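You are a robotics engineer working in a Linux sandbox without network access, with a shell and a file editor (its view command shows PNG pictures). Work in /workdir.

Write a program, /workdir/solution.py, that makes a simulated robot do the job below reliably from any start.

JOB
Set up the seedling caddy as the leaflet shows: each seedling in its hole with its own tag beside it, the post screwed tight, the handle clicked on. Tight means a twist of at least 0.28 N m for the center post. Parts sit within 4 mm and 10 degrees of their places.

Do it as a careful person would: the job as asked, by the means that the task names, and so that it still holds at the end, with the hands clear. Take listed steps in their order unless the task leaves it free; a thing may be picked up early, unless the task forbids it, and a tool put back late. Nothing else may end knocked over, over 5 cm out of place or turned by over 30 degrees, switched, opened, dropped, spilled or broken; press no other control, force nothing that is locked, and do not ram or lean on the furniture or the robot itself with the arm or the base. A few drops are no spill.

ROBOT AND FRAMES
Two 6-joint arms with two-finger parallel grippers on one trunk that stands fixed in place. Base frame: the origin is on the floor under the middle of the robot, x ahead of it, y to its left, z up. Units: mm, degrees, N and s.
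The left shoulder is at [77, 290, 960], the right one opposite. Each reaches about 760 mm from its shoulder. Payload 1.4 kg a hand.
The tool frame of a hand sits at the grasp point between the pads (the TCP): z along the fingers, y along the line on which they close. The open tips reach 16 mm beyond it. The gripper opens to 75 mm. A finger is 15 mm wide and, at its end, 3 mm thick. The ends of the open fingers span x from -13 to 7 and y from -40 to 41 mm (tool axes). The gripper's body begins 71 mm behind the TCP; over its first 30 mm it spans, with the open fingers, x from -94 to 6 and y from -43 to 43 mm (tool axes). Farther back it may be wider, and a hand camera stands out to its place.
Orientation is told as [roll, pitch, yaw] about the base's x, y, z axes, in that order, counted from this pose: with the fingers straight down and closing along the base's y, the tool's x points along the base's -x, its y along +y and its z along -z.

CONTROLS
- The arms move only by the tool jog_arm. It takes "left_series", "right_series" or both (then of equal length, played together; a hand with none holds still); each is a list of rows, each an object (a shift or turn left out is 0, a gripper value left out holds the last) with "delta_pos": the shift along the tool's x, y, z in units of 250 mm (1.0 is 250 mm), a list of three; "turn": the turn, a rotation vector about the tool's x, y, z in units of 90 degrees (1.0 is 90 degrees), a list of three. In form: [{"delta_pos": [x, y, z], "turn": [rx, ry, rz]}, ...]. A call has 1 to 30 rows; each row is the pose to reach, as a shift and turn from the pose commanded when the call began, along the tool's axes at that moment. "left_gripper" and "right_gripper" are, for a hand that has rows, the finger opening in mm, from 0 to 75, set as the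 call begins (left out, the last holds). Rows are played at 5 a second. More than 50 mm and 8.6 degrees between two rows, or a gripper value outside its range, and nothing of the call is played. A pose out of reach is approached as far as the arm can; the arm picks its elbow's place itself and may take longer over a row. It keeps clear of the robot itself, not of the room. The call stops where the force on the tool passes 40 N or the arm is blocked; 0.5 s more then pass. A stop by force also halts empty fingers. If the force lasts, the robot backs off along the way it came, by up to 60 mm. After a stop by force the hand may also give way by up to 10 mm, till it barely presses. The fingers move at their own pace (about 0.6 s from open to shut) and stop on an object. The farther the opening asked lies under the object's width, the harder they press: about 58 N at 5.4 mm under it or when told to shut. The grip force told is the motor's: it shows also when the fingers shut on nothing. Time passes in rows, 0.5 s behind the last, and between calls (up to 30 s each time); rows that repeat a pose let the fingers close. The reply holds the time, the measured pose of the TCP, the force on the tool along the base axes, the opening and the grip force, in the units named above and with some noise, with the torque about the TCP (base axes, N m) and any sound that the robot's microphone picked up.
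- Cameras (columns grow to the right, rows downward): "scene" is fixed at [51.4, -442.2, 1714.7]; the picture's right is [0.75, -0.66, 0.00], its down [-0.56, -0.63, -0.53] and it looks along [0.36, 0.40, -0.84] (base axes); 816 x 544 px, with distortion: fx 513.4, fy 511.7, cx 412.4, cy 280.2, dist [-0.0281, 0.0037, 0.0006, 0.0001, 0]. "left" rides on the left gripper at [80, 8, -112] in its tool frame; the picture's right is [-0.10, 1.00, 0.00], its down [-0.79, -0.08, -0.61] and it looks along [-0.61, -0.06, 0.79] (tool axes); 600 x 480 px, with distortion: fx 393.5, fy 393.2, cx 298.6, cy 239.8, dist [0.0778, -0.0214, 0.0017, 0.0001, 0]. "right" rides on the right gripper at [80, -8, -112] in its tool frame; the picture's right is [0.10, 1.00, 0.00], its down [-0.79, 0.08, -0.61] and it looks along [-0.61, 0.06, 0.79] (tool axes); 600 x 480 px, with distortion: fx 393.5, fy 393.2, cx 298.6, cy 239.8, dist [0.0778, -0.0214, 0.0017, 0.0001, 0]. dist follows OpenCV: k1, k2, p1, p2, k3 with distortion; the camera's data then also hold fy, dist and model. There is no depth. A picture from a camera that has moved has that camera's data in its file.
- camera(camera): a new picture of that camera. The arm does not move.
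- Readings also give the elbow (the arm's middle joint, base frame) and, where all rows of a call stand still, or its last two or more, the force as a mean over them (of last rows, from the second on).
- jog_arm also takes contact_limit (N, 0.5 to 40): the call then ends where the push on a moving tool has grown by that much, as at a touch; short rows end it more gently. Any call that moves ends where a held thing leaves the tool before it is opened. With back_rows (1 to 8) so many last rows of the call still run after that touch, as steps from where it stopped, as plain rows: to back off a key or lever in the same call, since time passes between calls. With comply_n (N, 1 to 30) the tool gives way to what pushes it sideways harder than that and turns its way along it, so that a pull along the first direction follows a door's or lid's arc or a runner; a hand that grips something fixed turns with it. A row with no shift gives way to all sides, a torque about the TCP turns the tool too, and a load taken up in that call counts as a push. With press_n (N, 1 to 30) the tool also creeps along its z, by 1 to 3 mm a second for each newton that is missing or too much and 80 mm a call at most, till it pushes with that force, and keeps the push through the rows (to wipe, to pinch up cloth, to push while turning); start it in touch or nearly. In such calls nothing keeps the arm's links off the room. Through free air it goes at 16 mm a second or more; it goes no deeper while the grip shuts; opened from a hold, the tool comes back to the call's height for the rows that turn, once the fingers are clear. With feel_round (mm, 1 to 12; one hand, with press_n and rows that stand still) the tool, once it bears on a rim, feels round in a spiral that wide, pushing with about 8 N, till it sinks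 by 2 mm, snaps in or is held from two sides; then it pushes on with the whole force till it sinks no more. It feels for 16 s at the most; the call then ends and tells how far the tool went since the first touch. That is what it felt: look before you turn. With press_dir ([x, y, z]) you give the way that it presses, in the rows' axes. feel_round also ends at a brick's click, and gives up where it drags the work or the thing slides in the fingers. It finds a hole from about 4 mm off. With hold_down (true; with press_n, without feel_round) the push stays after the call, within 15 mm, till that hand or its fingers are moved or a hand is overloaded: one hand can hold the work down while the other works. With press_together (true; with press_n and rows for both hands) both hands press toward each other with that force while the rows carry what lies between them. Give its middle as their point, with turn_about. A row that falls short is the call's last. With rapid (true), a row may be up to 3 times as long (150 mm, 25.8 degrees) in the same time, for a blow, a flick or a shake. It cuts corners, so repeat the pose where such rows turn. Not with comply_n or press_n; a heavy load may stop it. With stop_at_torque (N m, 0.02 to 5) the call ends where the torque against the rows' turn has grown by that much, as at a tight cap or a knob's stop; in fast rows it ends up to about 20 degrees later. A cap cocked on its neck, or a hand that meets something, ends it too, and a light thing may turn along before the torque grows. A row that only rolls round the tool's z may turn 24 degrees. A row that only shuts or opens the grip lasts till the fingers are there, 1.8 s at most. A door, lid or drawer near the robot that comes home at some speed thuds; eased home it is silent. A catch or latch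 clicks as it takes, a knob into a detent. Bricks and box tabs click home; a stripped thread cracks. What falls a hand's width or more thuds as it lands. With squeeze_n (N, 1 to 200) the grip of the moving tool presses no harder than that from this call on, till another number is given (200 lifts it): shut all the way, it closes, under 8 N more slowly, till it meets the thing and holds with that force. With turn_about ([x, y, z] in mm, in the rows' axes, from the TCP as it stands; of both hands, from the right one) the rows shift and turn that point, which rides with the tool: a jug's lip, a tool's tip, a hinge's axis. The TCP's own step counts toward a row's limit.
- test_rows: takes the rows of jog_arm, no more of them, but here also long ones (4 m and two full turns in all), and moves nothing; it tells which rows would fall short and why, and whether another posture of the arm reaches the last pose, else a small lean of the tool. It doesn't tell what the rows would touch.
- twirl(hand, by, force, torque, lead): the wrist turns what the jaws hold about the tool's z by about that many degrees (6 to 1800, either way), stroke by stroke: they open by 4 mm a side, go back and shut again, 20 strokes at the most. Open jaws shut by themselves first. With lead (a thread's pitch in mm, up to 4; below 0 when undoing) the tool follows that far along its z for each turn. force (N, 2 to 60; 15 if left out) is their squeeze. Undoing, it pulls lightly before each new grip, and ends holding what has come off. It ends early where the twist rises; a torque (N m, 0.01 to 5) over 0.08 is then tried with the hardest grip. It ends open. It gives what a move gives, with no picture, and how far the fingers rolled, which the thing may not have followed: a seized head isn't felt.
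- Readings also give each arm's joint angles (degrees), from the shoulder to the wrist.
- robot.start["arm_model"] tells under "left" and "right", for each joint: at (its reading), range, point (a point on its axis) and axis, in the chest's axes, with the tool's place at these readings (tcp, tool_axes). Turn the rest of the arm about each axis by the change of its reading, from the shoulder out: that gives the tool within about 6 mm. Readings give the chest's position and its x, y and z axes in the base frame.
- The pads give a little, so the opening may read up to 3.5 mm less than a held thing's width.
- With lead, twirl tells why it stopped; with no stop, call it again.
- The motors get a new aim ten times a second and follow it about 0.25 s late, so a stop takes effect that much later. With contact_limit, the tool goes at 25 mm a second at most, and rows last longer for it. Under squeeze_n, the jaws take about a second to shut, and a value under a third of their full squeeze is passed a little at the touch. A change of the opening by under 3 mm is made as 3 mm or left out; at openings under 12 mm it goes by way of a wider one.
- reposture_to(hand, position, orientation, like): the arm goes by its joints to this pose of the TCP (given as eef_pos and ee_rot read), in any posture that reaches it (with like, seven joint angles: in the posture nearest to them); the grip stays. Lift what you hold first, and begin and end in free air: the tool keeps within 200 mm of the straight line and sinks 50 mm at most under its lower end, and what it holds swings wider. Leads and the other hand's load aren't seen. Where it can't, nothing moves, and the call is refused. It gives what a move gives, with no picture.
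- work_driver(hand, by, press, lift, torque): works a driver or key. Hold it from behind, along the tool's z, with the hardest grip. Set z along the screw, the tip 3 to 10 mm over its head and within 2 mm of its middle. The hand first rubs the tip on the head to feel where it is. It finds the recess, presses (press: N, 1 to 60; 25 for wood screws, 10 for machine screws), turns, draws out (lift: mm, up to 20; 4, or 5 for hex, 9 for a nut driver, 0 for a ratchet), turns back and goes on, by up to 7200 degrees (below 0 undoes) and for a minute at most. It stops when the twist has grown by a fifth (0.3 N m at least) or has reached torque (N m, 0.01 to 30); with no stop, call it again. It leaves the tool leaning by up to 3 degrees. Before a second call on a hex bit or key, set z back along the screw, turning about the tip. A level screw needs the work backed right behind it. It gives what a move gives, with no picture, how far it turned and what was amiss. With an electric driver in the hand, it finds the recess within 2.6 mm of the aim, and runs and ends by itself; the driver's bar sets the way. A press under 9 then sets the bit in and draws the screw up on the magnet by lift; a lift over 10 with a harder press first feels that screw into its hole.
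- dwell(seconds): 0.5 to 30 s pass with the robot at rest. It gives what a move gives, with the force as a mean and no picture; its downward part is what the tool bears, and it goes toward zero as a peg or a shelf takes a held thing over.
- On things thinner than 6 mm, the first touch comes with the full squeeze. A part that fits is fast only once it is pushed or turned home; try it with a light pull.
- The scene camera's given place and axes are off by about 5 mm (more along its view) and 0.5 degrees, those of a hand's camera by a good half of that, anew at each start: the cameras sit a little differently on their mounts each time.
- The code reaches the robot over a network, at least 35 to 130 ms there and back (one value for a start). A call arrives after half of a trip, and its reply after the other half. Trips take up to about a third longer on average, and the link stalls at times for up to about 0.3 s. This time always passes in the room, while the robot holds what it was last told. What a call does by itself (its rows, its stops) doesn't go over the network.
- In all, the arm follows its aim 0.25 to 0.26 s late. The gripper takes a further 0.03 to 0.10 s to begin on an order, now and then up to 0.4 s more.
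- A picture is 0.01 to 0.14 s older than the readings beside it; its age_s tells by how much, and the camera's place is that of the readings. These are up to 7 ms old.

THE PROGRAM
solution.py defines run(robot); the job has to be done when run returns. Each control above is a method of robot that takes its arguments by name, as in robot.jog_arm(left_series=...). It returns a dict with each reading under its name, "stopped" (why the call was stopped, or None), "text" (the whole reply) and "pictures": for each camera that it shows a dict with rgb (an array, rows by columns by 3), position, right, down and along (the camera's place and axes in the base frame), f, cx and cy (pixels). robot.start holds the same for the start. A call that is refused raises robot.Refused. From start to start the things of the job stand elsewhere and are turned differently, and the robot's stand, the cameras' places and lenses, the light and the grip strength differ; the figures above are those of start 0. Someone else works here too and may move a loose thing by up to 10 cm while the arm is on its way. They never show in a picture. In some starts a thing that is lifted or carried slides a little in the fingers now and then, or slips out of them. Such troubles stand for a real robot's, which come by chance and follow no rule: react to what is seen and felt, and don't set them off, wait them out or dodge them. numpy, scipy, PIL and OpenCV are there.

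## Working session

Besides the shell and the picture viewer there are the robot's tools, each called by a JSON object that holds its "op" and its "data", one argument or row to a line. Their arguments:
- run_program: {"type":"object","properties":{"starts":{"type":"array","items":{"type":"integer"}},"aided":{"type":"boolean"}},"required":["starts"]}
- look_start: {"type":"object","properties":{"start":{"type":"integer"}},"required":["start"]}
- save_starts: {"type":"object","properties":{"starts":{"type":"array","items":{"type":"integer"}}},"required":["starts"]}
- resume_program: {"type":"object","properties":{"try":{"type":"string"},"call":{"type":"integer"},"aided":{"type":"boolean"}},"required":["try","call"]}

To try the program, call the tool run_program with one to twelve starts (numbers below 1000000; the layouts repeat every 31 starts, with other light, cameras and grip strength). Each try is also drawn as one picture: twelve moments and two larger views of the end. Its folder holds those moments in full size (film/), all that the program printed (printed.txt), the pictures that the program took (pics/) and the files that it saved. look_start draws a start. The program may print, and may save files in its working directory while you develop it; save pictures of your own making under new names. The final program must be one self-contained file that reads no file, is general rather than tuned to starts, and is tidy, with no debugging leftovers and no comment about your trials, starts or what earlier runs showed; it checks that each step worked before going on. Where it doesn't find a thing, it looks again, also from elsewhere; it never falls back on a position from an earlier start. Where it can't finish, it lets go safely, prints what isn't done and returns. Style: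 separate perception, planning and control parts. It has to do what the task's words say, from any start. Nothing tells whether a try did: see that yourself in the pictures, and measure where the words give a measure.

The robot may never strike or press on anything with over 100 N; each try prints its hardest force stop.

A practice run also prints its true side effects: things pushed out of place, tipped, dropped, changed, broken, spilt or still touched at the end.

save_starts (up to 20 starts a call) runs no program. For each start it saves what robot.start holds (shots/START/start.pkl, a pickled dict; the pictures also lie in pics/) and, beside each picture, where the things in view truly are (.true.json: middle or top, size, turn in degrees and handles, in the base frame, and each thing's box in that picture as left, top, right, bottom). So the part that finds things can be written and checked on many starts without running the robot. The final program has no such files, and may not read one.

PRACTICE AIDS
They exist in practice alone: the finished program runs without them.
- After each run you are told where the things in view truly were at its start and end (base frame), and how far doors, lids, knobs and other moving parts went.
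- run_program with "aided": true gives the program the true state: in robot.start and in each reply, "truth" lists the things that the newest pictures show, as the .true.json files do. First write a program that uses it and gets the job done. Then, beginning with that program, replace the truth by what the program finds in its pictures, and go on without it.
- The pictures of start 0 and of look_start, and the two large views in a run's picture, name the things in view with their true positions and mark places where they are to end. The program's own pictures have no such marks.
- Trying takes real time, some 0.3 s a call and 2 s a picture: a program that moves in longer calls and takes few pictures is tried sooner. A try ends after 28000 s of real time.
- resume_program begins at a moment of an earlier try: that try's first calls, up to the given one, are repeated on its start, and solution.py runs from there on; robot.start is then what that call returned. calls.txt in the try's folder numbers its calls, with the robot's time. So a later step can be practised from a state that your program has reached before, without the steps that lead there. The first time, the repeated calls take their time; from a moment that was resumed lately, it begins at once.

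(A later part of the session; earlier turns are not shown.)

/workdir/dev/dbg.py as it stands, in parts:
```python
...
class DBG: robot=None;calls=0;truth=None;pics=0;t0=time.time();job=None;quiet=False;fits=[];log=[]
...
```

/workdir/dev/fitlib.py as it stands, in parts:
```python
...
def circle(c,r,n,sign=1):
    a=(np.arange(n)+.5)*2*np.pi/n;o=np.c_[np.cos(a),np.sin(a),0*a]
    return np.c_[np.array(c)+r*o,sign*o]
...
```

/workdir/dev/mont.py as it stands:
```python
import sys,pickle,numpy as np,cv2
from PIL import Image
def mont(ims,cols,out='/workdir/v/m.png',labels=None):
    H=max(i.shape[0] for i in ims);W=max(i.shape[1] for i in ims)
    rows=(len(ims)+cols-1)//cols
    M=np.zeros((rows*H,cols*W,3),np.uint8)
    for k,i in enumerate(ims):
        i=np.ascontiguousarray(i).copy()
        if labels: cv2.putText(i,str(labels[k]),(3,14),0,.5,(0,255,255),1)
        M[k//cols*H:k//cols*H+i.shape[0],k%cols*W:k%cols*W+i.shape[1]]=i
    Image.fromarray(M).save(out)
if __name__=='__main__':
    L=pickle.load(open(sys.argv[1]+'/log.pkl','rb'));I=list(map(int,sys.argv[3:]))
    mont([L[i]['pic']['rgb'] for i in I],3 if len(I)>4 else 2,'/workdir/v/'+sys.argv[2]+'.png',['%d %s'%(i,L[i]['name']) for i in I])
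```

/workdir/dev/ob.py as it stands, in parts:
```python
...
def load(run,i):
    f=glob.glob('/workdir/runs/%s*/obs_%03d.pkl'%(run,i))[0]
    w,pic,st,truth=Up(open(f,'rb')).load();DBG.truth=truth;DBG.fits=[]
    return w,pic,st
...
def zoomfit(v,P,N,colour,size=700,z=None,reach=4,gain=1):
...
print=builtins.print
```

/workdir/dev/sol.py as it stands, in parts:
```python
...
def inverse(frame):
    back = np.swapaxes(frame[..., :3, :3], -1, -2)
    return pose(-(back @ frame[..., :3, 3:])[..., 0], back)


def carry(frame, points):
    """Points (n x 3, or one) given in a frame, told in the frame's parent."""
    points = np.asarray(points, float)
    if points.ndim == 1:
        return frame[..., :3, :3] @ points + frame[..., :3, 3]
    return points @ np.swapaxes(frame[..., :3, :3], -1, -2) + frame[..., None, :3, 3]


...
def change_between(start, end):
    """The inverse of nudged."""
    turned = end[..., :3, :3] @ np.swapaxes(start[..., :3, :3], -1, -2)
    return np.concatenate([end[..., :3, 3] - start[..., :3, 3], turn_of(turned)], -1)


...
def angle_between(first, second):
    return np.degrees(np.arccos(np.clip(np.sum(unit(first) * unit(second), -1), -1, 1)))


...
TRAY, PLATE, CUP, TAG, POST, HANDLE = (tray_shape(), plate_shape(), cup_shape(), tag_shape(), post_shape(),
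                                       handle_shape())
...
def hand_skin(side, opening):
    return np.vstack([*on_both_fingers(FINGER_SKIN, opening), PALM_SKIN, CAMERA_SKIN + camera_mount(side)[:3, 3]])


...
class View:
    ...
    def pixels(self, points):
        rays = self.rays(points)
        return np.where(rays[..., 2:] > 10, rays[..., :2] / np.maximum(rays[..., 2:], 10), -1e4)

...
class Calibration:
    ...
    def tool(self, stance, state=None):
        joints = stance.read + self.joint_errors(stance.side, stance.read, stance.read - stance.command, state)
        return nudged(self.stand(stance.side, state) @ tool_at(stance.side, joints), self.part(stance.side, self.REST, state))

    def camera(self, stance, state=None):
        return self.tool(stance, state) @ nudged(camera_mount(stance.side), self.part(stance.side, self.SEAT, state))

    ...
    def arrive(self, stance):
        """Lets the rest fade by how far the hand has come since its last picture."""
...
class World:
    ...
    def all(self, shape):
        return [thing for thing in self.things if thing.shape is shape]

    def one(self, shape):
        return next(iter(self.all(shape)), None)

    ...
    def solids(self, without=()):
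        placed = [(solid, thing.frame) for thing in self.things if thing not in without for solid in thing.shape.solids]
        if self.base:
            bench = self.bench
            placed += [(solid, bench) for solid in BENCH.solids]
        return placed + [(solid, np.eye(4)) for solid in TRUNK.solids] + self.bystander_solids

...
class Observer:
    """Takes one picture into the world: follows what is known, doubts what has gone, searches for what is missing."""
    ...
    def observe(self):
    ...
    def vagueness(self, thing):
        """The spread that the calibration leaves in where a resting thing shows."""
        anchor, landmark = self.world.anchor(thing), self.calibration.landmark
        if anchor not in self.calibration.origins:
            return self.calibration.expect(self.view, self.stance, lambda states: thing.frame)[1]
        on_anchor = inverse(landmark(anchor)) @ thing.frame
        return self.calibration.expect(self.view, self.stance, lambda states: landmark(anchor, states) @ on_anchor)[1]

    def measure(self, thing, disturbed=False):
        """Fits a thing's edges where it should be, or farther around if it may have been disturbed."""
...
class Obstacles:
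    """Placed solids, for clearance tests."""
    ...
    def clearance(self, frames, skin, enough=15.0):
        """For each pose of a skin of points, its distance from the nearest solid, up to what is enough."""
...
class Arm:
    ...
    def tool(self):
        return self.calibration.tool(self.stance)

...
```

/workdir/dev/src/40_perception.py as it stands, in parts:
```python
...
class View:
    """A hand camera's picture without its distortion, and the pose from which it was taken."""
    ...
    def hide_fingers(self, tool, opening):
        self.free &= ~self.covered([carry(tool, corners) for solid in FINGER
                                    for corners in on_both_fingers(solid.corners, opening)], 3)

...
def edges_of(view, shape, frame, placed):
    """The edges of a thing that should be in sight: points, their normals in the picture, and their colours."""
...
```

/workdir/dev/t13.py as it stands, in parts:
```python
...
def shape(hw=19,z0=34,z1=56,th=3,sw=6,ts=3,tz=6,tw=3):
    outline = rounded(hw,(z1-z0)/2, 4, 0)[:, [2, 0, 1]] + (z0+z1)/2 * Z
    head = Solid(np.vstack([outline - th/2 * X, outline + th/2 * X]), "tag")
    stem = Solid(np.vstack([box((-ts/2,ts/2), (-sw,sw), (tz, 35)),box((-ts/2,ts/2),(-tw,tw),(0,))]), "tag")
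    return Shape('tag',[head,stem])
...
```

View /workdir/v/m.png

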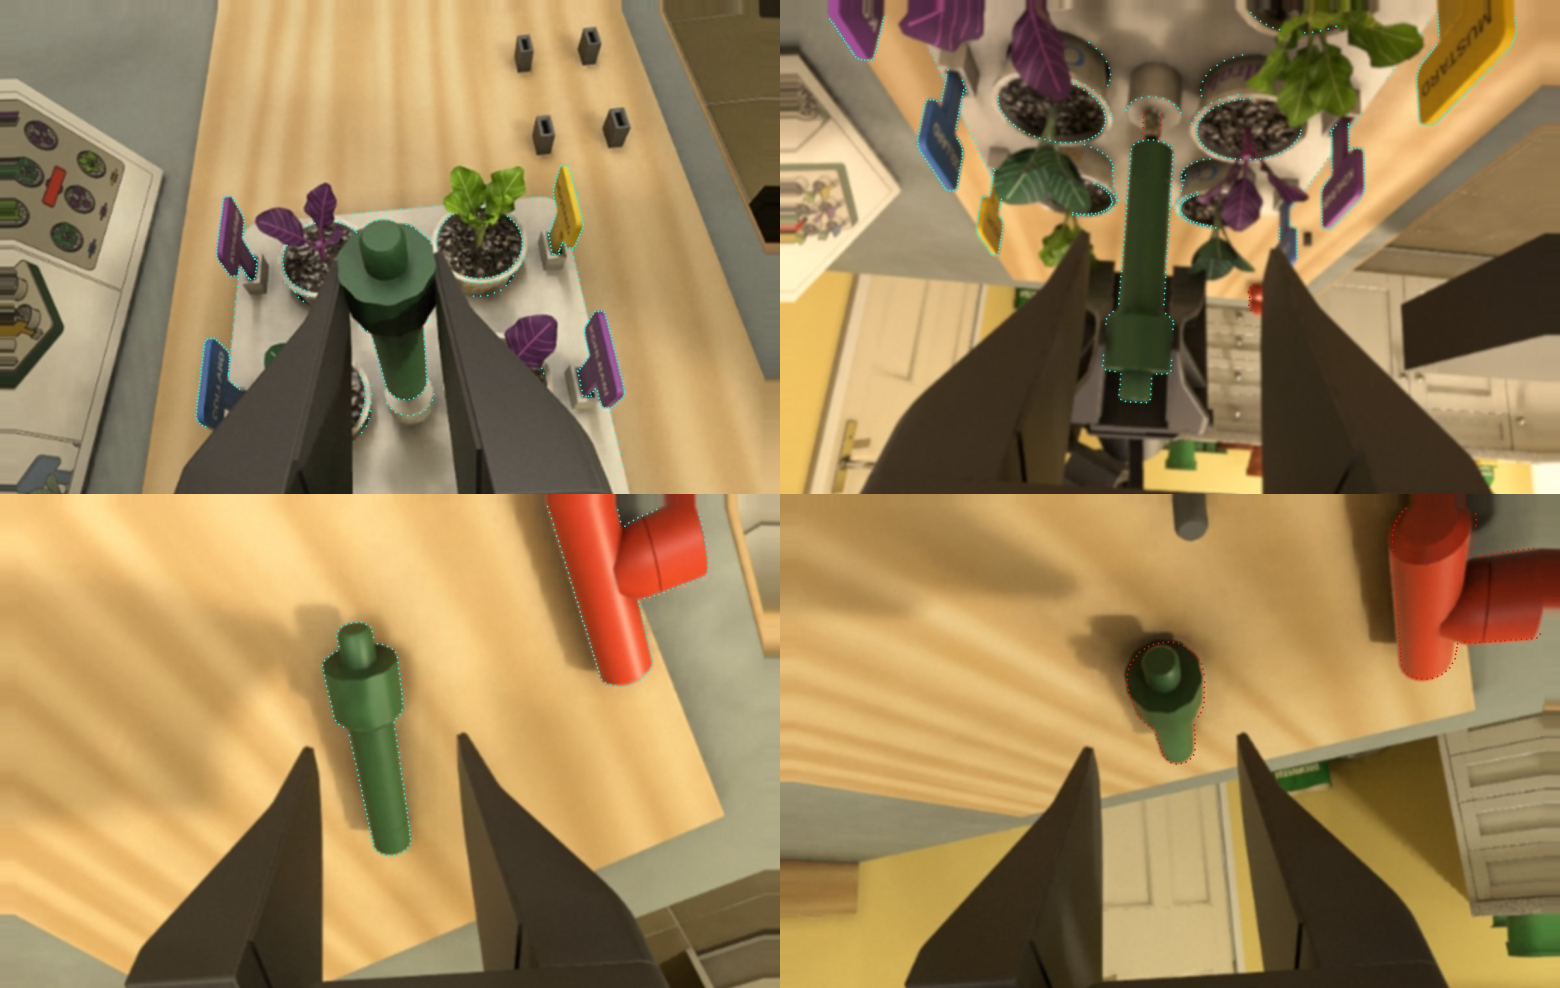

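```bash
cd /workdir/dev; sed -n 1,305p src/20_shapes.py
```

```text
# ---------------------------------------------------------------------------------------------------
# Shapes: the things, the bench and the hand, each as convex solids in a frame of its own
# ---------------------------------------------------------------------------------------------------

BOARD_TOP, TABLE_TOP = 750.0, 740.0
TRAY_FLOOR, PLATE_SEAT, STUD_TIP = 4.0, 30.0, 59.5
HUB_TOP, SOCKET_TOP, HOLDER_TOP, HANDLE_TOP = 18.0, 12.0, 18.0, 37.0
POST_GRIP, POST_SHOULDER, POST_TOP = 82.0, 94.0, 106.0
FINGERTIP = 15.0
KINDS = ("mustard", "collard", "kohlrabi")
# The leaflet's view from above: each hole's place on the plate and its seedling, far row first.
LEAFLET = {(43, 80): "mustard", (43, 0): "collard", (43, -80): "kohlrabi",
           (-43, 80): "collard", (-43, 0): "kohlrabi", (-43, -80): "mustard"}
SOCKETS = {(85 * np.sign(x), y): kind for (x, y), kind in LEAFLET.items()}
TAG_HOLDERS = [(x, y) for x in (-155, -105) for y in (-190, -275, -360)]
FINGERS_DOWN = np.diag([-1.0, 1.0, -1.0])
ASKEW = spread_of((8, 8, 4), 10)


def ring(radius, height, count=32):
    angles = (np.arange(count) + 0.5) * 2 * np.pi / count
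    return np.column_stack([radius * np.cos(angles), radius * np.sin(angles), np.full(count, height)])


def lathe(*profile, count=32):
    return np.vstack([ring(radius, height, count) for radius, height in profile])


def rounded(half_x, half_y, radius, height):
    """The corners of a rectangle with rounded corners, anticlockwise."""
    angles = np.radians(np.add.outer([0, 90, 180, 270], np.linspace(0, 90, 6)).ravel())
    centres = np.repeat([[1, 1], [-1, 1], [-1, -1], [1, -1]], 6, 0) * [half_x - radius, half_y - radius]
    return np.column_stack([centres + radius * np.column_stack([np.cos(angles), np.sin(angles)]),
                            np.full(24, height)])


def box(*spans):
    return np.array(list(itertools.product(*spans)), float)


class Solid:
    """A convex piece. With a colour, its outline is looked for in pictures; a soft one is a mere envelope."""

    def __init__(self, corners, colour=None, soft=False):
        self.corners, self.colour, self.soft = corners, colour, soft
        self.hull = ConvexHull(corners)
        self.planes = np.unique(self.hull.equations.round(4), axis=0)
        self.centre = (corners.min(0) + corners.max(0)) / 2
        self.radius = length(corners - self.centre).max()

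    def blends_with(self, other):
        """Whether an outline is lost in front of another solid."""
        return other.colour == self.colour or other.colour == "leaf" and self.colour in ("tag", "green")

    def surface(self, spacing):
        """Evenly strewn points of the surface, each followed by its normal."""
        triangles = self.corners[self.hull.simplices]
        areas = length(np.cross(triangles[:, 1] - triangles[:, 0], triangles[:, 2] - triangles[:, 0])) / 2
        count = max(8, int(areas.sum() / spacing ** 2))
        chosen = np.searchsorted(np.cumsum(areas), (np.arange(count) + 0.5) * areas.sum() / count)
        shares = np.random.default_rng(0).dirichlet(np.ones(3), count)
        return np.hstack([np.einsum("nk,nkd->nd", shares, triangles[chosen]), self.hull.equations[chosen, :3]])

    def skin(self, spacing):
        """Points on the edges and faces, for clearance tests."""
        ends = self.corners[self.hull.simplices[:, [[0, 1], [1, 2], [2, 0]]]].reshape(-1, 2, 3)
        lines = [np.linspace(a, b, int(length(b - a) / spacing) + 2) for a, b in ends]
        points = np.vstack([self.corners, *lines, self.surface(spacing)[:, :3]])
        first = np.unique(np.floor(points / spacing), axis=0, return_index=True)[1]
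        return points[np.sort(first)]


def padded(points, margin):
    return Solid((np.asarray(points)[:, None] + box(*[(-margin, margin)] * 3)).reshape(-1, 3))


def crease(loop, spacing, hole=False, facing=0, at=(0, 0)):
    """Samples on the edge of a level face: point, way out of the face, and when they count.

    With facing 1 they count only where the way out leads toward the camera, with -1 only elsewhere.
    """
    steps = np.roll(loop, -1, 0) - loop
    marks = np.concatenate([[0], np.cumsum(length(steps))])
    along = np.arange(spacing / 2, marks[-1], spacing)
    index = np.searchsorted(marks, along) - 1
    points = loop[index] + unit(steps[index]) * (along - marks[index])[:, None] + (*at, 0)
    return np.column_stack([points, np.cross(unit(steps[index]), -Z if hole else Z), np.full(len(points), facing)])


@dataclass
class Patch:
    """Points with normals at which a colour should show (sign 1) or should not (sign -1)."""
    colour: str
    spots: np.ndarray
    weight: float = 1.0
    sign: int = 1
    rimmed: bool = False


def level(points):
    return np.hstack([points, np.tile(Z, (len(points), 1))])


def painted(solids, spacing):
    return Patch(solids[0].colour, np.vstack([solid.surface(spacing) for solid in solids]), rimmed=True)


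@dataclass
class Rest:
    """A way to lie on a level support, how the thing looks then, a point by which a search begins, and the leeway."""
    tilt: float
    patches: list
    key: tuple
    key_colour: str
    spread: np.ndarray
    steady: bool = True


def hand_axes(azimuth, tilt, roll=0.0):
    """Fingers down, then leaned so that they point toward the azimuth with the camera low."""
    return rot(Z, azimuth) @ rot(Y, -np.asarray(tilt, float)) @ rot(X, roll) @ FINGERS_DOWN


def grips(axes, centre, depth):
    """Tool poses whose fingertips reach so far past a point between the pads."""
    return pose(centre - axes[..., 2] * (FINGERTIP - depth), axes).reshape(-1, 4, 4)


def grid(*ranges):
    return [values.ravel() for values in np.meshgrid(*ranges, indexing="ij")]


@dataclass(eq=False)
class Shape:
    name: str
    solids: list
    rests: list = field(default_factory=list)
    creases: dict = field(default_factory=dict)
    period: float = 180.0
    grasps: np.ndarray = None
    spare_grasps: tuple = ()
    width: float = 0.0
    gap: float = 8.0
    squeeze: float = 200.0
    yields: bool = False
    leeway: float = 1.2
    pecks_per_look: int = 3
    needs_spotter: bool = False
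    thin: bool = False
    kind_colours: tuple = ()
    kind_spots: np.ndarray = None

    def __post_init__(self):
        self.corners = np.vstack([solid.corners for solid in self.solids if not solid.soft])
        self.centre = (self.corners.min(0) + self.corners.max(0)) / 2
        self.radius = length(self.corners - self.centre).max()

    @property
    def opening(self):
        return self.width + 2 * self.gap

    def skin(self):
        return np.vstack([solid.skin(min(12.0, self.radius / 7)) for solid in self.solids])

    def resting(self, tilt, yaws):
        """Poses on the plane z = 0 with the middle over the origin."""
        axes = rot(Z, yaws) @ rot(Y, -tilt)
        lowest = (self.corners @ rot(Y, -tilt)[2]).min()
        return pose(-(axes @ self.centre) * (1, 1, 0) - lowest * Z, axes)


def tray_shape():
    """Origin: on the board, under the stud."""
    pan = Solid(np.vstack([rounded(97, 121, 12, 0), rounded(97.6, 121.5, 12, 25.1)]))
    stud = Solid(lathe((3.8, 25.4), (3.8, STUD_TIP - 1), (3.2, STUD_TIP), count=16), "steel")
    patches = [Patch("green", level(crease(rounded(83, 107, 12, 20), 25)[:, :3])),
               Patch("green", level(crease(rounded(116, 140, 12, 20), 25)[:, :3]), sign=-1)]
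    rest = Rest(0, patches, (0, 0, 20), "green", spread_of((40, 40, 0.3), (0.05, 0.05, 8)))
    creases = {"green": crease(rounded(97.85, 121.75, 12, 25.1), 4, facing=-1),
               "rim": crease(rounded(97.4, 121.3, 12, 25.1), 4, facing=1)}
    return Shape("tray", [pan, stud], [rest], creases)


def plate_shape():
    """Origin: the middle of the top face."""
    outline = rounded(98, 122, 12.3, 0)
    solids = [Solid(np.vstack([outline, outline - 4 * Z])), Solid(lathe((12.1, 0), (12.1, HUB_TOP), count=16)),
              Solid(box((-93, 93), (-117, 117), (-11, -4)), soft=True)]
    solids += [Solid(box((-4.6, 4.6), (-9.2, 9.2), (0, SOCKET_TOP)) + (*at, 0)) for at in SOCKETS]
    creases = [crease(outline, 5), crease(ring(12.1, HUB_TOP), 3, facing=1)]
    creases += [crease(ring(22.55, 0, 64), 4, hole=True, at=at) for at in LEAFLET]
    creases += [crease(rounded(2.05, 6.55, 0.1, SOCKET_TOP), 2.5, hole=True, at=at) for at in SOCKETS]
    around = np.vstack([ring(31, 0, 10) + (*at, 0) for at in LEAFLET])
    within = np.vstack([ring(15, -2, 7) + (*at, 0) for at in LEAFLET])
    patches = [Patch("pale", level(around)), Patch("pale", level(within), sign=-1),
               Patch("pale", level(crease(rounded(91, 115, 12, 0), 35)[:, :3]), 0.4),
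               Patch("pale", level(crease(rounded(106, 130, 12, -4), 35)[:, :3]), 0.4, sign=-1)]
    azimuths, tilts = grid(np.arange(0, 360, 10), np.arange(-10, 46, 5))
    heights = 4 + 7 * np.abs(np.sin(np.radians(tilts))) + 7 * np.cos(np.radians(tilts))
    grasps = grips(hand_axes(azimuths, tilts), np.outer(heights, Z), 7)
    rest = Rest(0, patches, (0, 0, 0), "any", spread_of((20, 20, 3), (3, 3, 8)))
    plate = Shape("plate", solids, [rest], {"pale": np.vstack(creases)}, grasps=grasps, width=24.2)
    plate.corners = np.vstack([plate.corners, solids[2].corners])
    return plate


def cup_shape():
    """Origin: the middle of the bottom."""
    body, lip = Solid(lathe((16.9, 0), (23.9, 44)), "pale"), Solid(lathe((25.5, 44), (25.5, 47)), "pale")
    plant = Solid(lathe((4, 47), (22, 72), (18, 88), count=10), "leaf", soft=True)
    creases = [crease(ring(22.9, 47, 64), 2.5, hole=True), crease(ring(25.75, 47, 64), 4, facing=1)]
    leaves = np.vstack([ring(1, 56, 2), ring(4, 66, 4), ring(10, 74, 6), ring(12, 81, 6)])
    foliage = Patch("leaf", np.hstack([leaves, 0 * leaves]), 0.5)
    soil = Patch("soil", level(np.vstack([ring(18, 45, 12), ring(10, 45, 6)])))
    standing = [soil, foliage, Patch("soil", level(np.vstack([ring(25, 47, 14), ring(29, 44, 14)])), sign=-1),
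                Patch("pale", level(ring(24, 47, 16)), 0.5)]
    lying = [painted([body], 8), foliage, Patch("leaf", body.surface(14), 0.3, sign=-1)]
    rests = [Rest(0, standing, (0, 0, 45), "soil", spread_of((8, 8, 0.5), 0.7)), Rest(80, lying, (0, 0, 74), "leaf", ASKEW)]
    grasps = grips(hand_axes(*grid(np.arange(0, 360, 15), np.arange(-10, 121, 5))), 44 * Z, 9)
    return Shape("seedling", [body, lip, plant], rests, {"pale": np.vstack(creases)}, period=0, grasps=grasps, width=50.4, gap=6.0,
                 squeeze=5.0, yields=True, leeway=3.0, pecks_per_look=1, kind_colours=("lime", "sage", "purple"), kind_spots=leaves)


def tag_shape():
    """Origin: the end of the stem; the face looks along x."""
    outline = rounded(19, 11, 4, 0)[:, [2, 0, 1]] + 45 * Z
    head = Solid(np.vstack([outline - 1.5 * X, outline + 1.5 * X]), "tag")
    stem = Solid(np.vstack([box((-1.5, 1.5), (-3, 3), (0,)), box((-1.5, 1.5), (-6, 6), (7, 35))]), "tag")
    rests = [Rest(tilt, [painted([head, stem], 3.5)], (0, 0, 45), "tag", spread_of((8, 8, 1), (2.5, 2.5, 8)), False) for tilt in (0, 90)]
    grasps = grips(hand_axes(*grid([0, 180], np.arange(-30, 126, 5))), 47 * Z, 9)
    # A tag that lies flat is pinched with the corner of the fingertips that touches the support.
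    axes = hand_axes(*grid([0, 180], np.r_[-130:-44:5, 45:131:5]))
    below = np.sign(axes[:, 0, 2:])
    shallow = grips(axes, 47 * Z + 2.5 * below * X - 6.5 * np.tanh(6 * below * axes[:, 0, :1]) * axes[:, :, 0], 0)
    return Shape("tag", [head, stem], rests, grasps=grasps, spare_grasps=(shallow,), width=38.0, gap=6.0, squeeze=25.0, thin=True, needs_spotter=True,
                 kind_colours=("yellow", "blue", "purple"), kind_spots=box((0,), (-15, -8, 0, 8, 15), (37, 53)))


def post_shape():
    """Origin: the mouth of the threaded bore."""
    shaft = Solid(lathe((9, 0), (9, 72)), "green")
    head = Solid(lathe((9, 70), (13.2, 74), (13.2, POST_SHOULDER)), "green")
    spigot = Solid(lathe((6, POST_SHOULDER), (6, POST_TOP - 1.2), (4.8, POST_TOP)), "green")
    solids = [shaft, head, spigot]
    rests = [Rest(tilt, [painted(solids, 6)], (0, 0, 50), "green", ASKEW, tilt > 0) for tilt in (87, 0)]
    axes = hand_axes(*grid(np.arange(0, 360, 15), np.arange(-115, 116, 5)))
    grasps, *spares = (grips(axes, (POST_GRIP + along) * Z, 6) for along in (0, -7, 7))
    return Shape("post", solids, rests, period=0, grasps=grasps, spare_grasps=spares, width=25.5, needs_spotter=True)


def handle_shape():
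    """Origin: the mouth of the socket; the bar runs along y."""
    bar = Solid(lathe((6.5, -40), (9, -37), (9, 37), (6.5, 40))[:, [0, 2, 1]] + 28 * Z, "red")
    socket = Solid(lathe((12, 0), (12, 16), (9, 26)), "red")
    rests = [Rest(tilt, [painted([bar, socket], 5)], (0, 0, 28), "red", ASKEW, tilt > 0) for tilt in (104, 0)]
    ends, rounds, leans = grid([90, -90], np.arange(-130, 131, 5), [-20, -10, 0, 10, 20, 30])
    axes = rot(Y, rounds) @ hand_axes(ends, leans)
    grasps, *spares = (grips(axes, np.outer(along * np.sign(ends), Y) + 28 * Z, 3) for along in (24, 32))
    return Shape("handle", [bar, socket], rests, grasps=grasps, spare_grasps=spares, width=18.0, gap=6.0)


def bench_shape():
    """The board with its tag holders and peg, the table, and room for what else stands there. Origin: the tray's."""
    board = box((-195, 155), (-430, 430), (TABLE_TOP - BOARD_TOP, 0))
    table = box((-400, 600), (-1200, 900), (-200, TABLE_TOP - BOARD_TOP))
    peg = lathe((4, 0), (4, 13), count=8) + (-145, 210, 0)
    holders = [box((-5, 5), (-9.5, 9.5), (0, HOLDER_TOP)) + (*at, 0) for at in TAG_HOLDERS]
    leaflet = np.vstack([box((180, 500), (-350, 185), (-10,)), box((285, 500), (-350, 185), (265,))])
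    neighbours = box((20, 600), (-1200, -660), (-10, 220))
    return Shape("bench", [Solid(corners) for corners in (board, table, peg, *holders, leaflet, neighbours)])


TRAY, PLATE, CUP, TAG, POST, HANDLE = (tray_shape(), plate_shape(), cup_shape(), tag_shape(), post_shape(),
                                       handle_shape())
BENCH = bench_shape()
LEAFLET_FACE = np.array([(x, y, z) for x, z in ((190, -10), (295, 260)) for y in (-345, 180)], float)
TRUNK = Shape("trunk", [Solid(box((-200, 170), (-440, 440), (745, 860))),
                        *(Solid(lathe((70, 845), (70, 1000), count=12) + (60, y, 0)) for y in (-300, 300))])

# One finger in the tool's frame, with y counted from its pad.
FINGER_EDGE = np.array([(6.7, 24.8, -55.2), (6.4, 7.3, -12.7), (6.3, 2.65, 13.9), (6.3, 0, 14.9), (-7, 0, 14.6),
                        (-35.8, 0, -25.1)])
FINGER = [Solid(np.vstack([box((-7, 6.4), (0, 2.7), (FINGERTIP,)), box((-27, 6.4), (0, 7.3), (-12.7,))])),
          Solid(np.vstack([box((-27, 6.4), (0, 7.3), (-12.7,)), box((-60, 6.7), (0, 24.8), (-55.2, -71))]))]
PALM = [Solid(box((-94, 6), (-43, 43), (-101, -71))), Solid(lathe((40, -200), (40, -101), count=12) - 44 * X),
        Solid(box((0, 70), (-10, 10), (-135, -108)))]
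CAMERA_SKIN = np.vstack([ring(21 * np.cos(rise), 21 * np.sin(rise), 9) for rise in np.radians([-70, -35, 0, 35, 70])])
FINGER_SKIN = np.vstack([FINGER[0].corners, FINGER[0].skin(5), FINGER[1].skin(9)])
PALM_SKIN = np.vstack([np.vstack([solid.corners, solid.skin(16)]) for solid in PALM])


def camera_mount(side):
    return pose((80, 8 * side, -111.5), rot(Z, 5.6 * side) @ rot(Y, -37.73) @ rot(Z, 90))


def on_both_fingers(points, opening):
    outer = points + opening / 2 * Y
    return np.stack([outer, outer * (1, -1, 1)])


def hand_skin(side, opening):
    return np.vstack([*on_both_fingers(FINGER_SKIN, opening), PALM_SKIN, CAMERA_SKIN + camera_mount(side)[:3, 3]])
```

```bash
cd /workdir/dev; sed -n 1,215p src/40_perception.py
```

```text
# ---------------------------------------------------------------------------------------------------
# Perception: colours give a thing's rough pose, its edges the exact one
# ---------------------------------------------------------------------------------------------------

RAIL_ROW = 368
EDGE_NOISE, COMMON_NOISE = 0.9, 0.7
EDGE_ON = 0.25  # a thin thing that shows less of its face cannot be measured
THINNING = 0.5  # pixels by which blur eats into a dark, vivid thing


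def step_up(values, edge, width=0.08):
    return np.clip(0.5 + (values - edge) / (2 * width), 0, 1)


def colour_share(colour, rgb):
    """How much (0 to 1) pixels look like a colour, whatever the light."""
    if colour == "tag":
        return np.maximum.reduce([colour_share(name, rgb) for name in TAG.kind_colours])
    if colour == "leaf":
        return np.maximum.reduce([colour_share(name, rgb) for name in CUP.kind_colours])
    if colour == "vivid":
        return np.maximum.reduce([colour_share(name, rgb) for name in ("tag", "leaf", "red")])
    red, green, blue = np.moveaxis(np.log(np.maximum(rgb, 0) + 6), -1, 0)
    over_red, over_green = green - red, blue - green
    if colour == "green":
        return step_up(over_red, 0.11, 0.06) * step_up(-over_green, 0.05)
    if colour == "sage":
        return step_up(over_red, 0.11, 0.06) * step_up(-over_green, 0.05) * step_up(over_green, -0.72)
    if colour == "lime":
        return step_up(over_red, -0.02, 0.04) * step_up(-over_green, 0.72)
    if colour == "yellow":
        return step_up(over_red, -0.55) * step_up(-over_red, 0.02, 0.04) * step_up(-over_green, 0.95, 0.15)
    if colour == "blue":
        return step_up(over_red + over_green, -0.05, 0.3) * step_up(over_green, -0.25) * step_up(-red, -5.1) * step_up(over_red, -0.15)
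    if colour == "purple":
        return step_up(-over_red, 0.27) * step_up(over_green, -0.08)
    return step_up(-over_red, 0.72) * step_up(-over_green, -0.1)


def is_edge_of(colour, inner, outer):
    """Whether the colours just inside and just outside suit an edge of a face of this colour."""
    if colour == "pale":
        return (inner[..., 2] > 1.07 * outer[..., 2] + 2) & (colour_share("vivid", inner) < 0.5)
    if colour == "shaded":
        return length(inner - outer) > 0.08 * length(inner) + 3
    if colour == "finger":
        return (outer.sum(-1) > 1.3 * inner.sum(-1)) & (inner.max(-1) < 125)
    if colour == "rim":
        return (inner[..., 1] > 1.07 * outer[..., 1]) & (colour_share("green", inner) > 0.5)
    if colour == "steel":
        return is_edge_of("green", outer, inner)
    if colour == "green":
        inside, outside = ((side[..., 1] + 6) / (np.maximum(side[..., 0], 0) + 6) for side in (inner, outer))
        return (inside > 1.02) & (inside > 1.12 * outside) & (outside < 1.15)
    inside = colour_share(colour, inner)
    return (inside > 0.45) & (colour_share(colour, outer) < inside - 0.4)


class View:
    """A hand camera's picture without its distortion, and the pose from which it was taken."""

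    def __init__(self, picture):
        self.lens = np.array([[picture["f"], 0, picture["cx"]], [0, picture["fy"], picture["cy"]], [0, 0, 1]])
        self.size = np.array(picture["rgb"].shape[1::-1])
        columns, rows = cv2.initUndistortRectifyMap(self.lens, np.array(picture["dist"], float), None, self.lens,
                                                    tuple(self.size), cv2.CV_32FC1)
        flat = cv2.remap(picture["rgb"].astype(np.float32), columns, rows, cv2.INTER_LANCZOS4,
                         borderMode=cv2.BORDER_REPLICATE)
        self.rgb = cv2.GaussianBlur(flat, (0, 0), 0.7)
        self.free = (columns > 2) & (columns < self.size[0] - 3) & (rows > 2) & (rows < RAIL_ROW)
        self.free[[0, 1, -1]] = self.free[:, [0, 1, -2, -1]] = False
        self.frame = np.eye(4)
        self.shares = {}

    @property
    def eye(self):
        return self.frame[:3, 3]

    def rays(self, points):
        return (points - self.eye) @ (self.frame[:3, :3] @ self.lens.T)

    def pixels(self, points):
        rays = self.rays(points)
        return np.where(rays[..., 2:] > 10, rays[..., :2] / np.maximum(rays[..., 2:], 10), -1e4)

    def pick(self, image, pixels):
        cells = np.clip(pixels + 0.5, 0, self.size - 1).astype(np.int32)
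        return image[cells[..., 1], cells[..., 0]]

    def shows(self, points):
        return self.pick(self.free, self.pixels(points))

    def covered(self, point_sets, margin=0):
        """The pixels within the outlines of convex sets of points."""
        mask = np.zeros(self.free.shape, np.uint8)
        for points in point_sets:
            pixels = self.pixels(points[self.rays(points)[:, 2] > 10])
            if len(pixels) > 2:
                cv2.fillConvexPoly(mask, cv2.convexHull(np.round(pixels * 8).astype(np.int32)), 1, shift=3)
        return cv2.dilate(mask, np.ones((2 * margin + 1,) * 2)) > 0

    def hide_fingers(self, tool, opening):
        self.free &= ~self.covered([carry(tool, corners) for solid in FINGER
                                    for corners in on_both_fingers(solid.corners, opening)], 3)

    def contrast(self):
        """The log of each pixel's blue against that of its surroundings."""
        blue, free = np.log(np.maximum(self.rgb[..., 2], 0) + 10), self.free.astype(np.float32)
        around = cv2.blur(cv2.blur(blue * free, (51, 51)), (51, 51))
        return blue - around / np.maximum(cv2.blur(cv2.blur(free, (51, 51)), (51, 51)), 1e-3)

    def share(self, colour):
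        if colour not in self.shares:
            if colour == "any":
                share = np.ones(self.free.shape)
            elif colour == "pale":
                share = step_up(self.contrast(), 0.02, 0.12) * (1 - self.share("vivid"))
            elif colour == "soil":
                share = step_up(-cv2.medianBlur(self.contrast(), 5), 0.2, 0.12)
                share = np.where(self.share("vivid") > 0.5, 0.4, share)
            else:
                share = colour_share(colour, self.rgb)
            self.shares[colour] = share.astype(np.float32)
        return self.shares[colour]


def blocked(eye, points, placed, beyond=False):
    """Which points lie behind one of the placed solids; with beyond, also those in front of one."""
    hit = np.zeros(len(points), bool)
    ways, distances = unit(points - eye), length(points - eye)
    for solid, frame in placed:
        near = np.flatnonzero(~hit & (length(np.cross(ways, carry(frame, solid.centre) - eye)) < solid.radius))
        if not near.size:
            continue
        heights = solid.planes[:, :3] @ carry(inverse(frame), eye) + solid.planes[:, 3] + (-0.6 if beyond else 0.3)
        rates = ways[near] @ frame[:3, :3] @ solid.planes[:, :3].T
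        crossings = -heights / np.where(np.abs(rates) < 1e-9, 1e-9, rates)
        enters = np.where(rates < 0, crossings, 0).max(1)
        leaves = np.where(rates >= 0, crossings, np.inf).min(1)
        hit[near] = (enters < leaves) & (beyond | (enters < distances[near] - 1))
    return hit


def perpendicular(vectors):
    return unit(np.stack([vectors[..., 1], -vectors[..., 0]], -1))


def outline_of(view, corners, spacing):
    """Points on the outline of a convex solid, and the outline's normals in the picture."""
    pixels = view.pixels(corners)
    if pixels.min() < -3000:
        return np.zeros((0, 3)), np.zeros((0, 2))
    order = cv2.convexHull(pixels.astype(np.float32), returnPoints=False)[:, 0]
    following = np.roll(order, -1)
    steps = pixels[following] - pixels[order]
    marks = np.concatenate([[0], np.cumsum(length(steps))])
    along = np.arange(spacing / 2, marks[-1], spacing)
    index = np.searchsorted(marks, along) - 1
    shares = ((along - marks[index]) / length(steps[index]))[:, None]
    return corners[order[index]] * (1 - shares) + corners[following[index]] * shares, perpendicular(steps[index])


def creases_of(view, creases, frame, own):
    """Points on the edges of a thing's level faces that it does not hide itself, and their normals."""
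    points, ways, up = carry(frame, creases[:, :3]), creases[:, 3:6] @ frame[:3, :3].T, frame[:3, 2]
    toward, pixels = unit(view.eye - points), view.pixels(points)
    normals = perpendicular(view.pixels(points + 0.1 * np.cross(up, ways)) - pixels)
    normals *= np.sign(np.sum(normals * (view.pixels(points + 0.1 * ways) - pixels), 1))[:, None]
    counts = (toward @ up > 0.2) & ((creases[:, 6] == 0) | (np.sum(toward * ways, 1) * creases[:, 6] > 0.03) & (up[2] > 0.6))
    counts &= ~blocked(view.eye, points + 0.3 * up, own)
    return points[counts], normals[counts]


def edges_of(view, shape, frame, placed):
    """The edges of a thing that should be in sight: points, their normals in the picture, and their colours."""
    own = [(solid, frame) for solid in shape.solids if not solid.soft]
    parts = [(*creases_of(view, creases, frame, own), colour) for colour, creases in shape.creases.items()]
    to_eye = view.eye - carry(frame, shape.centre)
    from_above = angle_between(to_eye, Z) < 60 and length(to_eye) > 175
    slim = shape.thin and abs(frame[:3, 0] @ unit(to_eye)) < 0.6
    for solid in shape.solids:
        shaded = solid.colour == "pale" and frame[2, 2] > 0.6
        if solid.colour and not solid.soft and not (shaded and from_above):
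            points, normals = outline_of(view, carry(frame, solid.corners), 2.5 if slim else 4.0)
            alike = [pair for pair in own + placed if pair[0] is not solid and solid.blends_with(pair[0])]
            free = ~blocked(view.eye, points, alike, beyond=True)
            parts.append((points[free], normals[free], "shaded" if shaded else solid.colour))
    points, normals = (np.vstack([part[column] for part in parts]) for column in (0, 1))
    colours = np.repeat([part[2] for part in parts], [len(part[0]) for part in parts])
    pixels = view.pixels(points)
    seen = view.pick(view.free, pixels + normals) & view.pick(view.free, pixels - 2 * normals)
    seen &= (colours != "pale") | (view.pick(view.share("vivid"), pixels - 2 * normals) < 0.5)
    if shape.thin:
        seen &= abs(frame[:3, 0] @ unit(to_eye)) > EDGE_ON
    seen[seen] = ~blocked(view.eye, points[seen], placed)
    return points[seen], normals[seen], colours[seen]


def finger_edges(view, tool, opening):
    counts = (14, 10, 1, 4, 16)
    runs = [np.linspace(start, end, count + 2)[1:-1] for start, end, count in zip(FINGER_EDGE, FINGER_EDGE[1:], counts)]
    ahead = np.vstack(runs) + 0.01 * np.repeat(np.diff(FINGER_EDGE, axis=0), counts, 0)
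    points, ahead = (carry(tool, on_both_fingers(row, opening).reshape(-1, 3)) for row in (np.vstack(runs), ahead))
    normals = perpendicular(view.pixels(ahead) - view.pixels(points)) * np.repeat([-1, 1], sum(counts))[:, None]
    seen = view.shows(points)
    return points[seen], normals[seen], np.full(seen.sum(), "finger")


def nearest_edges(view, pixels, normals, reach, colours):
    """How far along each normal a suitable edge lies, and whether there is one."""
    offsets = np.arange(-np.ceil(reach.max()) - 2.5, np.ceil(reach.max()) + 2.6, 0.5)
    lines = pixels[:, None] + offsets[:, None] * normals[:, None]
    profiles = sum(cv2.remap(view.rgb, (lines + aside * perpendicular(normals)[:, None]).astype(np.float32), None,
```

```bash
cd /workdir/dev; sed -n 216,285p src/40_perception.py; cat > t36.py <<'E'
from ob import *
w,pic,st=load('034_start123',106);v=View(pic);o=Observer(w,v,st)
w.calibration.arrive(st);v.frame=w.calibration.camera(st);v.hide_fingers(w.calibration.tool(st),st.opening)
ims=[]
for t in (w.one(POST),w.one(HANDLE)):
    print(np.sqrt(np.diag(o.vagueness(t))),np.sqrt(np.diag(t.spread)))
    for d in (False,True):
        f=o.measure(t,d);print(f.agreed,f.seen,change_between(t.frame,f.frame))
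    ims.append(zoomfit(v,*edges_of(v,t.shape,f.frame,w.solids([t])),size=600))
print(st.read)
mont(ims,2)
E
python3 t36.py
```

```text
                             cv2.INTER_LINEAR, borderMode=cv2.BORDER_REPLICATE) for aside in (-1.2, 0, 1.2)) / 3
    inner, outer, offsets = profiles[:, 3:-5], profiles[:, 5:-3], offsets[5:-5]
    # The cross product of two colours is blind to shadows.
    by_brightness = np.isin(colours, ("pale", "shaded", "rim", "finger"))[:, None]
    slopes = np.where(by_brightness, length(inner - outer), length(np.cross(inner, outer)) / 25)
    before, here, after = slopes[:, :-2], slopes[:, 1:-1], slopes[:, 2:]
    suitable = (here >= before) & (here > after) & (here > 2.5) & (np.abs(offsets) <= reach[:, None])
    suitable &= view.pick(view.free, lines[:, 5:-5])
    for colour in set(colours):
        peaks = suitable & (colours == colour)[:, None]
        suitable[peaks] = is_edge_of(colour, profiles[:, 1:-9][peaks], profiles[:, 9:-1][peaks])
    merits = suitable * np.sqrt(here) * np.exp(-0.5 * (offsets / (0.8 * reach[:, None] + 0.01)) ** 2)
    best = (np.arange(len(pixels)), merits.argmax(1))
    between = 0.25 * (before - after)[best] / np.minimum((before - 2 * here + after)[best], -1e-6)
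    return offsets[best[1]] + np.clip(between, -0.25, 0.25), suitable[best]


@dataclass
class Fit:
    """A pose from edges, what the picture alone tells of it, and how many edge points were in sight and agreed."""
    frame: np.ndarray
    spread: np.ndarray
    information: np.ndarray
    pull: np.ndarray
    seen: int
    agreed: int

    @property
    def quality(self):
        return self.agreed / max(self.seen, 1)

    @property
    def holds(self):
        return self.agreed >= 16 and self.quality > 0.6


def fit_edges(view, edges, expected, spread, start, widest):
    """Moves a pose, within its expected spread, till the edges that `edges` gives for it meet those of the picture."""
    frame, stiffness = expected if start is None else start, np.linalg.inv(spread)
    fit = Fit(expected, spread, np.zeros((6, 6)), np.zeros(6), 0, 0)
    for limit in [*np.geomspace(widest, 2, int(2.5 * np.log(widest))), 2]:
        points, normals, colours = edges(frame)
        if len(points) < 8:
            break
        pixels, arms = view.pixels(points), points - frame[:3, 3]
        slopes = np.column_stack([np.sum((view.pixels(points + 0.1 * way) - pixels) * normals, 1) * 10
                                  for way in (X, Y, Z)])
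        slopes = np.hstack([slopes, np.radians(np.cross(arms, slopes))])
        reach = np.clip(3 * np.sqrt(np.einsum("ni,ij,nj->n", slopes, spread, slopes)), 2, limit)
        reach[colours == "rim"] *= limit < 7
        offsets, found = nearest_edges(view, pixels, normals, reach, colours)
        offsets += THINNING * np.isin(colours, ("tag", "red"))
        drift, move, gaps = change_between(expected, frame), np.zeros(6), offsets
        for scale in (limit / 2, limit / 3, max(limit / 5, 0.6)):
            weights = found / (1 + (gaps / scale) ** 2) / max(EDGE_NOISE, scale / 2) ** 2
            # All edges may lie a little too far in or out together, which must not be taken for nearness.
            shares = weights / (weights.sum() + COMMON_NOISE ** -2)
            weighted = (slopes - shares @ slopes) * weights[:, None]
            information, pull = weighted.T @ slopes, weighted.T @ offsets
            move = np.linalg.solve(information + stiffness, pull - stiffness @ drift)
            gaps = offsets - slopes @ move
            gaps -= np.clip(shares @ gaps, -COMMON_NOISE, COMMON_NOISE)
        frame = nudged(frame, move)
        fit = Fit(frame, np.linalg.inv(information + stiffness), information, pull - information @ move, len(points),
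                  int(np.sum(found & (np.abs(gaps) < 1.2))))
    return fit


def fit_shape(view, shape, placed, expected, spread, start=None, squash=np.eye(4)):
    return fit_edges(view, lambda frame: edges_of(view, shape, frame @ squash, placed), expected, spread, start,
[0.66 0.47 0.58 0.12 0.12 0.11] [1.63 1.64 1.65 1.8  2.17 1.5 ]
23 59 [ 0.9   0.12 -0.15 -0.78  0.58 -0.12]
24 60 [ 2.41  2.62 -1.11 -0.32  0.57 -0.26]
[0.63 0.5  0.57 0.12 0.12 0.11] [1.58 1.62 1.78 1.62 1.71 1.5 ]
40 86 [-0.11 -0.11  0.72  1.64  0.68  1.64]
43 87 [ 0.12  2.68 -0.53  2.27  2.02  1.52]
[ 10.17  10.86 139.28  16.83 127.27  66.31]
```

View /workdir/v/m.png

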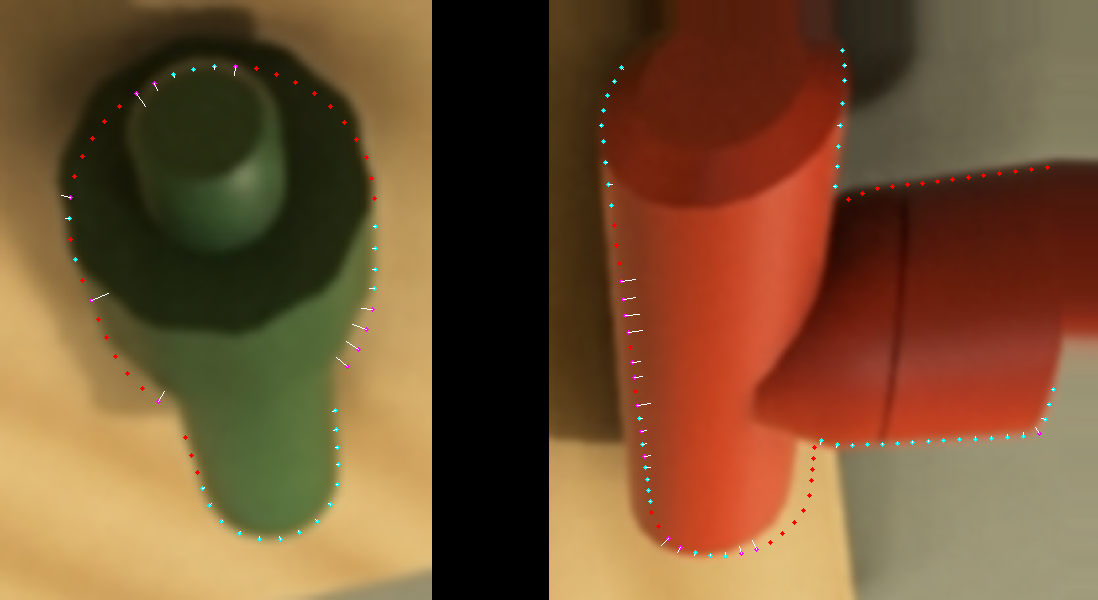

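```bash
cd /workdir/dev; cat > t37.py <<'E'
from ob import *
w,pic,st=load('034_start99',109)
for x in DBG.truth:
    if 'seed' in x['name']: print({k:x[k] for k in x if k!='box'})
h=w.bystander;tool=w.calibration.tool(h);print(inverse(w.caddy)@tool,h.read)
sk=hand_skin(1,26)
for t in w.things:
    for s in t.shape.solids:
        o=Obstacles([(s,t.frame)]);c=o.clearance(tool,sk,30.0)
        if c<25 and t.shape is not POST: print(t.name,s.soft,c,carry(inverse(w.caddy),t.middle))
E
python3 t37.py; grep -c . ../runs/034_start99/log.txt; ls ../runs/034_start99/film; python3 -c "
from PIL import Image
import glob
f=sorted(glob.glob('/workdir/runs/034_start99/film/*'));print(f);print(Image.open(f[0]).size)"
```

```text
{'name': 'collard seedling', 'centre': [371.0, 262.0, 797.0], 'size': [51.0, 50.0, 88.0], 'yaw': 71.0, 'tilt': 0, 'foot_top_z': [753.0, 841.0]}
{'name': 'kohlrabi seedling', 'centre': [371.0, 180.0, 798.0], 'size': [51.0, 50.0, 87.0], 'yaw': -168.0, 'tilt': 0, 'foot_top_z': [754.0, 841.0]}
{'name': 'mustard seedling', 'centre': [457.0, 259.0, 799.0], 'size': [51.0, 50.0, 89.0], 'yaw': 42.0, 'tilt': 2, 'foot_top_z': [753.0, 845.0]}
{'name': 'mustard seedling', 'centre': [370.0, 101.0, 799.0], 'size': [51.0, 50.0, 89.0], 'yaw': -161.0, 'tilt': 0, 'foot_top_z': [754.0, 843.0]}
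{'name': 'collard seedling', 'centre': [458.0, 182.0, 798.0], 'size': [51.0, 50.0, 88.0], 'yaw': 22.0, 'tilt': 0, 'foot_top_z': [754.0, 842.0]}
{'name': 'kohlrabi seedling', 'centre': [456.0, 101.0, 798.0], 'size': [51.0, 50.0, 87.0], 'yaw': -22.0, 'tilt': 0, 'foot_top_z': [754.0, 841.0]}
[[  0.    -1.     0.02  -1.99]
 [ -0.34  -0.02  -0.94  13.94]
 [  0.94  -0.01  -0.34 151.9 ]
 [  0.     0.     0.     1.  ]] [-10.91  43.91 101.42  60.95  21.96  66.1 ]
collard seedling True 14.594657112450022 [-43.82  80.5   27.73]
mustard seedling True 17.320325805014022 [41.84 80.1  27.66]
1176
00_0s.png
01_62s.png
02_115s.png
03_182s.png
04_299s.png
05_466s.png
06_718s.png
07_887s.png
08_1096s.png
09_1351s.png
10_1672s.png
11_1957s.png
['/workdir/runs/034_start99/film/00_0s.png', '/workdir/runs/034_start99/film/01_62s.png', '/workdir/runs/034_start99/film/02_115s.png', '/workdir/runs/034_start99/film/03_182s.png', '/workdir/runs/034_start99/film/04_299s.png', '/workdir/runs/034_start99/film/05_466s.png', '/workdir/runs/034_start99/film/06_718s.png', '/workdir/runs/034_start99/film/07_887s.png', '/workdir/runs/034_start99/film/08_1096s.png', '/workdir/runs/034_start99/film/09_1351s.png', '/workdir/runs/034_start99/film/10_1672s.png', '/workdir/runs/034_start99/film/11_1957s.png']
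(640, 400)
```

```bash
cd /workdir/dev; cat > t37.py <<'E'
from ob import *
from PIL import Image
ims=[]
for i in (100,109):
    w,pic,st=load('034_start99',i);v=View(pic);o=Observer(w,v,st);o.observe()
    im=cv2.resize(np.clip(v.rgb*1.6,0,255).astype(np.uint8),None,fx=4,fy=4,interpolation=cv2.INTER_CUBIC)
    tool=w.calibration.tool(w.bystander);print(angle_between(tool[:3,2],-Z),w.bystander.read,w.bystander.command)
    for s,f in w.bystander_solids[4:5]+[(t.shape.solids[2],t.frame) for t in w.all(CUP)]:
        cv2.polylines(im,[cv2.convexHull(np.int32(v.pixels(carry(f,s.corners))*4+2))],True,(0,255,255),1)
        for u in v.pixels(carry(f,s.corners)): cv2.circle(im,tuple(np.int32(u*4+2).tolist()),2,(255,0,0),-1)
    ims.append(im[450:1400,700:1550])
mont(ims,2)
E
python3 t37.py
```

```text
64.1545984190434 [ -9.8   41.19 101.2   58.42  27.1   70.91] [ -9.66  42.06 100.86  58.77  26.35  70.49]
70.02514386326936 [-10.91  43.91 101.42  60.95  21.96  66.1 ] [-10.59  46.01 102.19  59.03  23.78  66.06]
```

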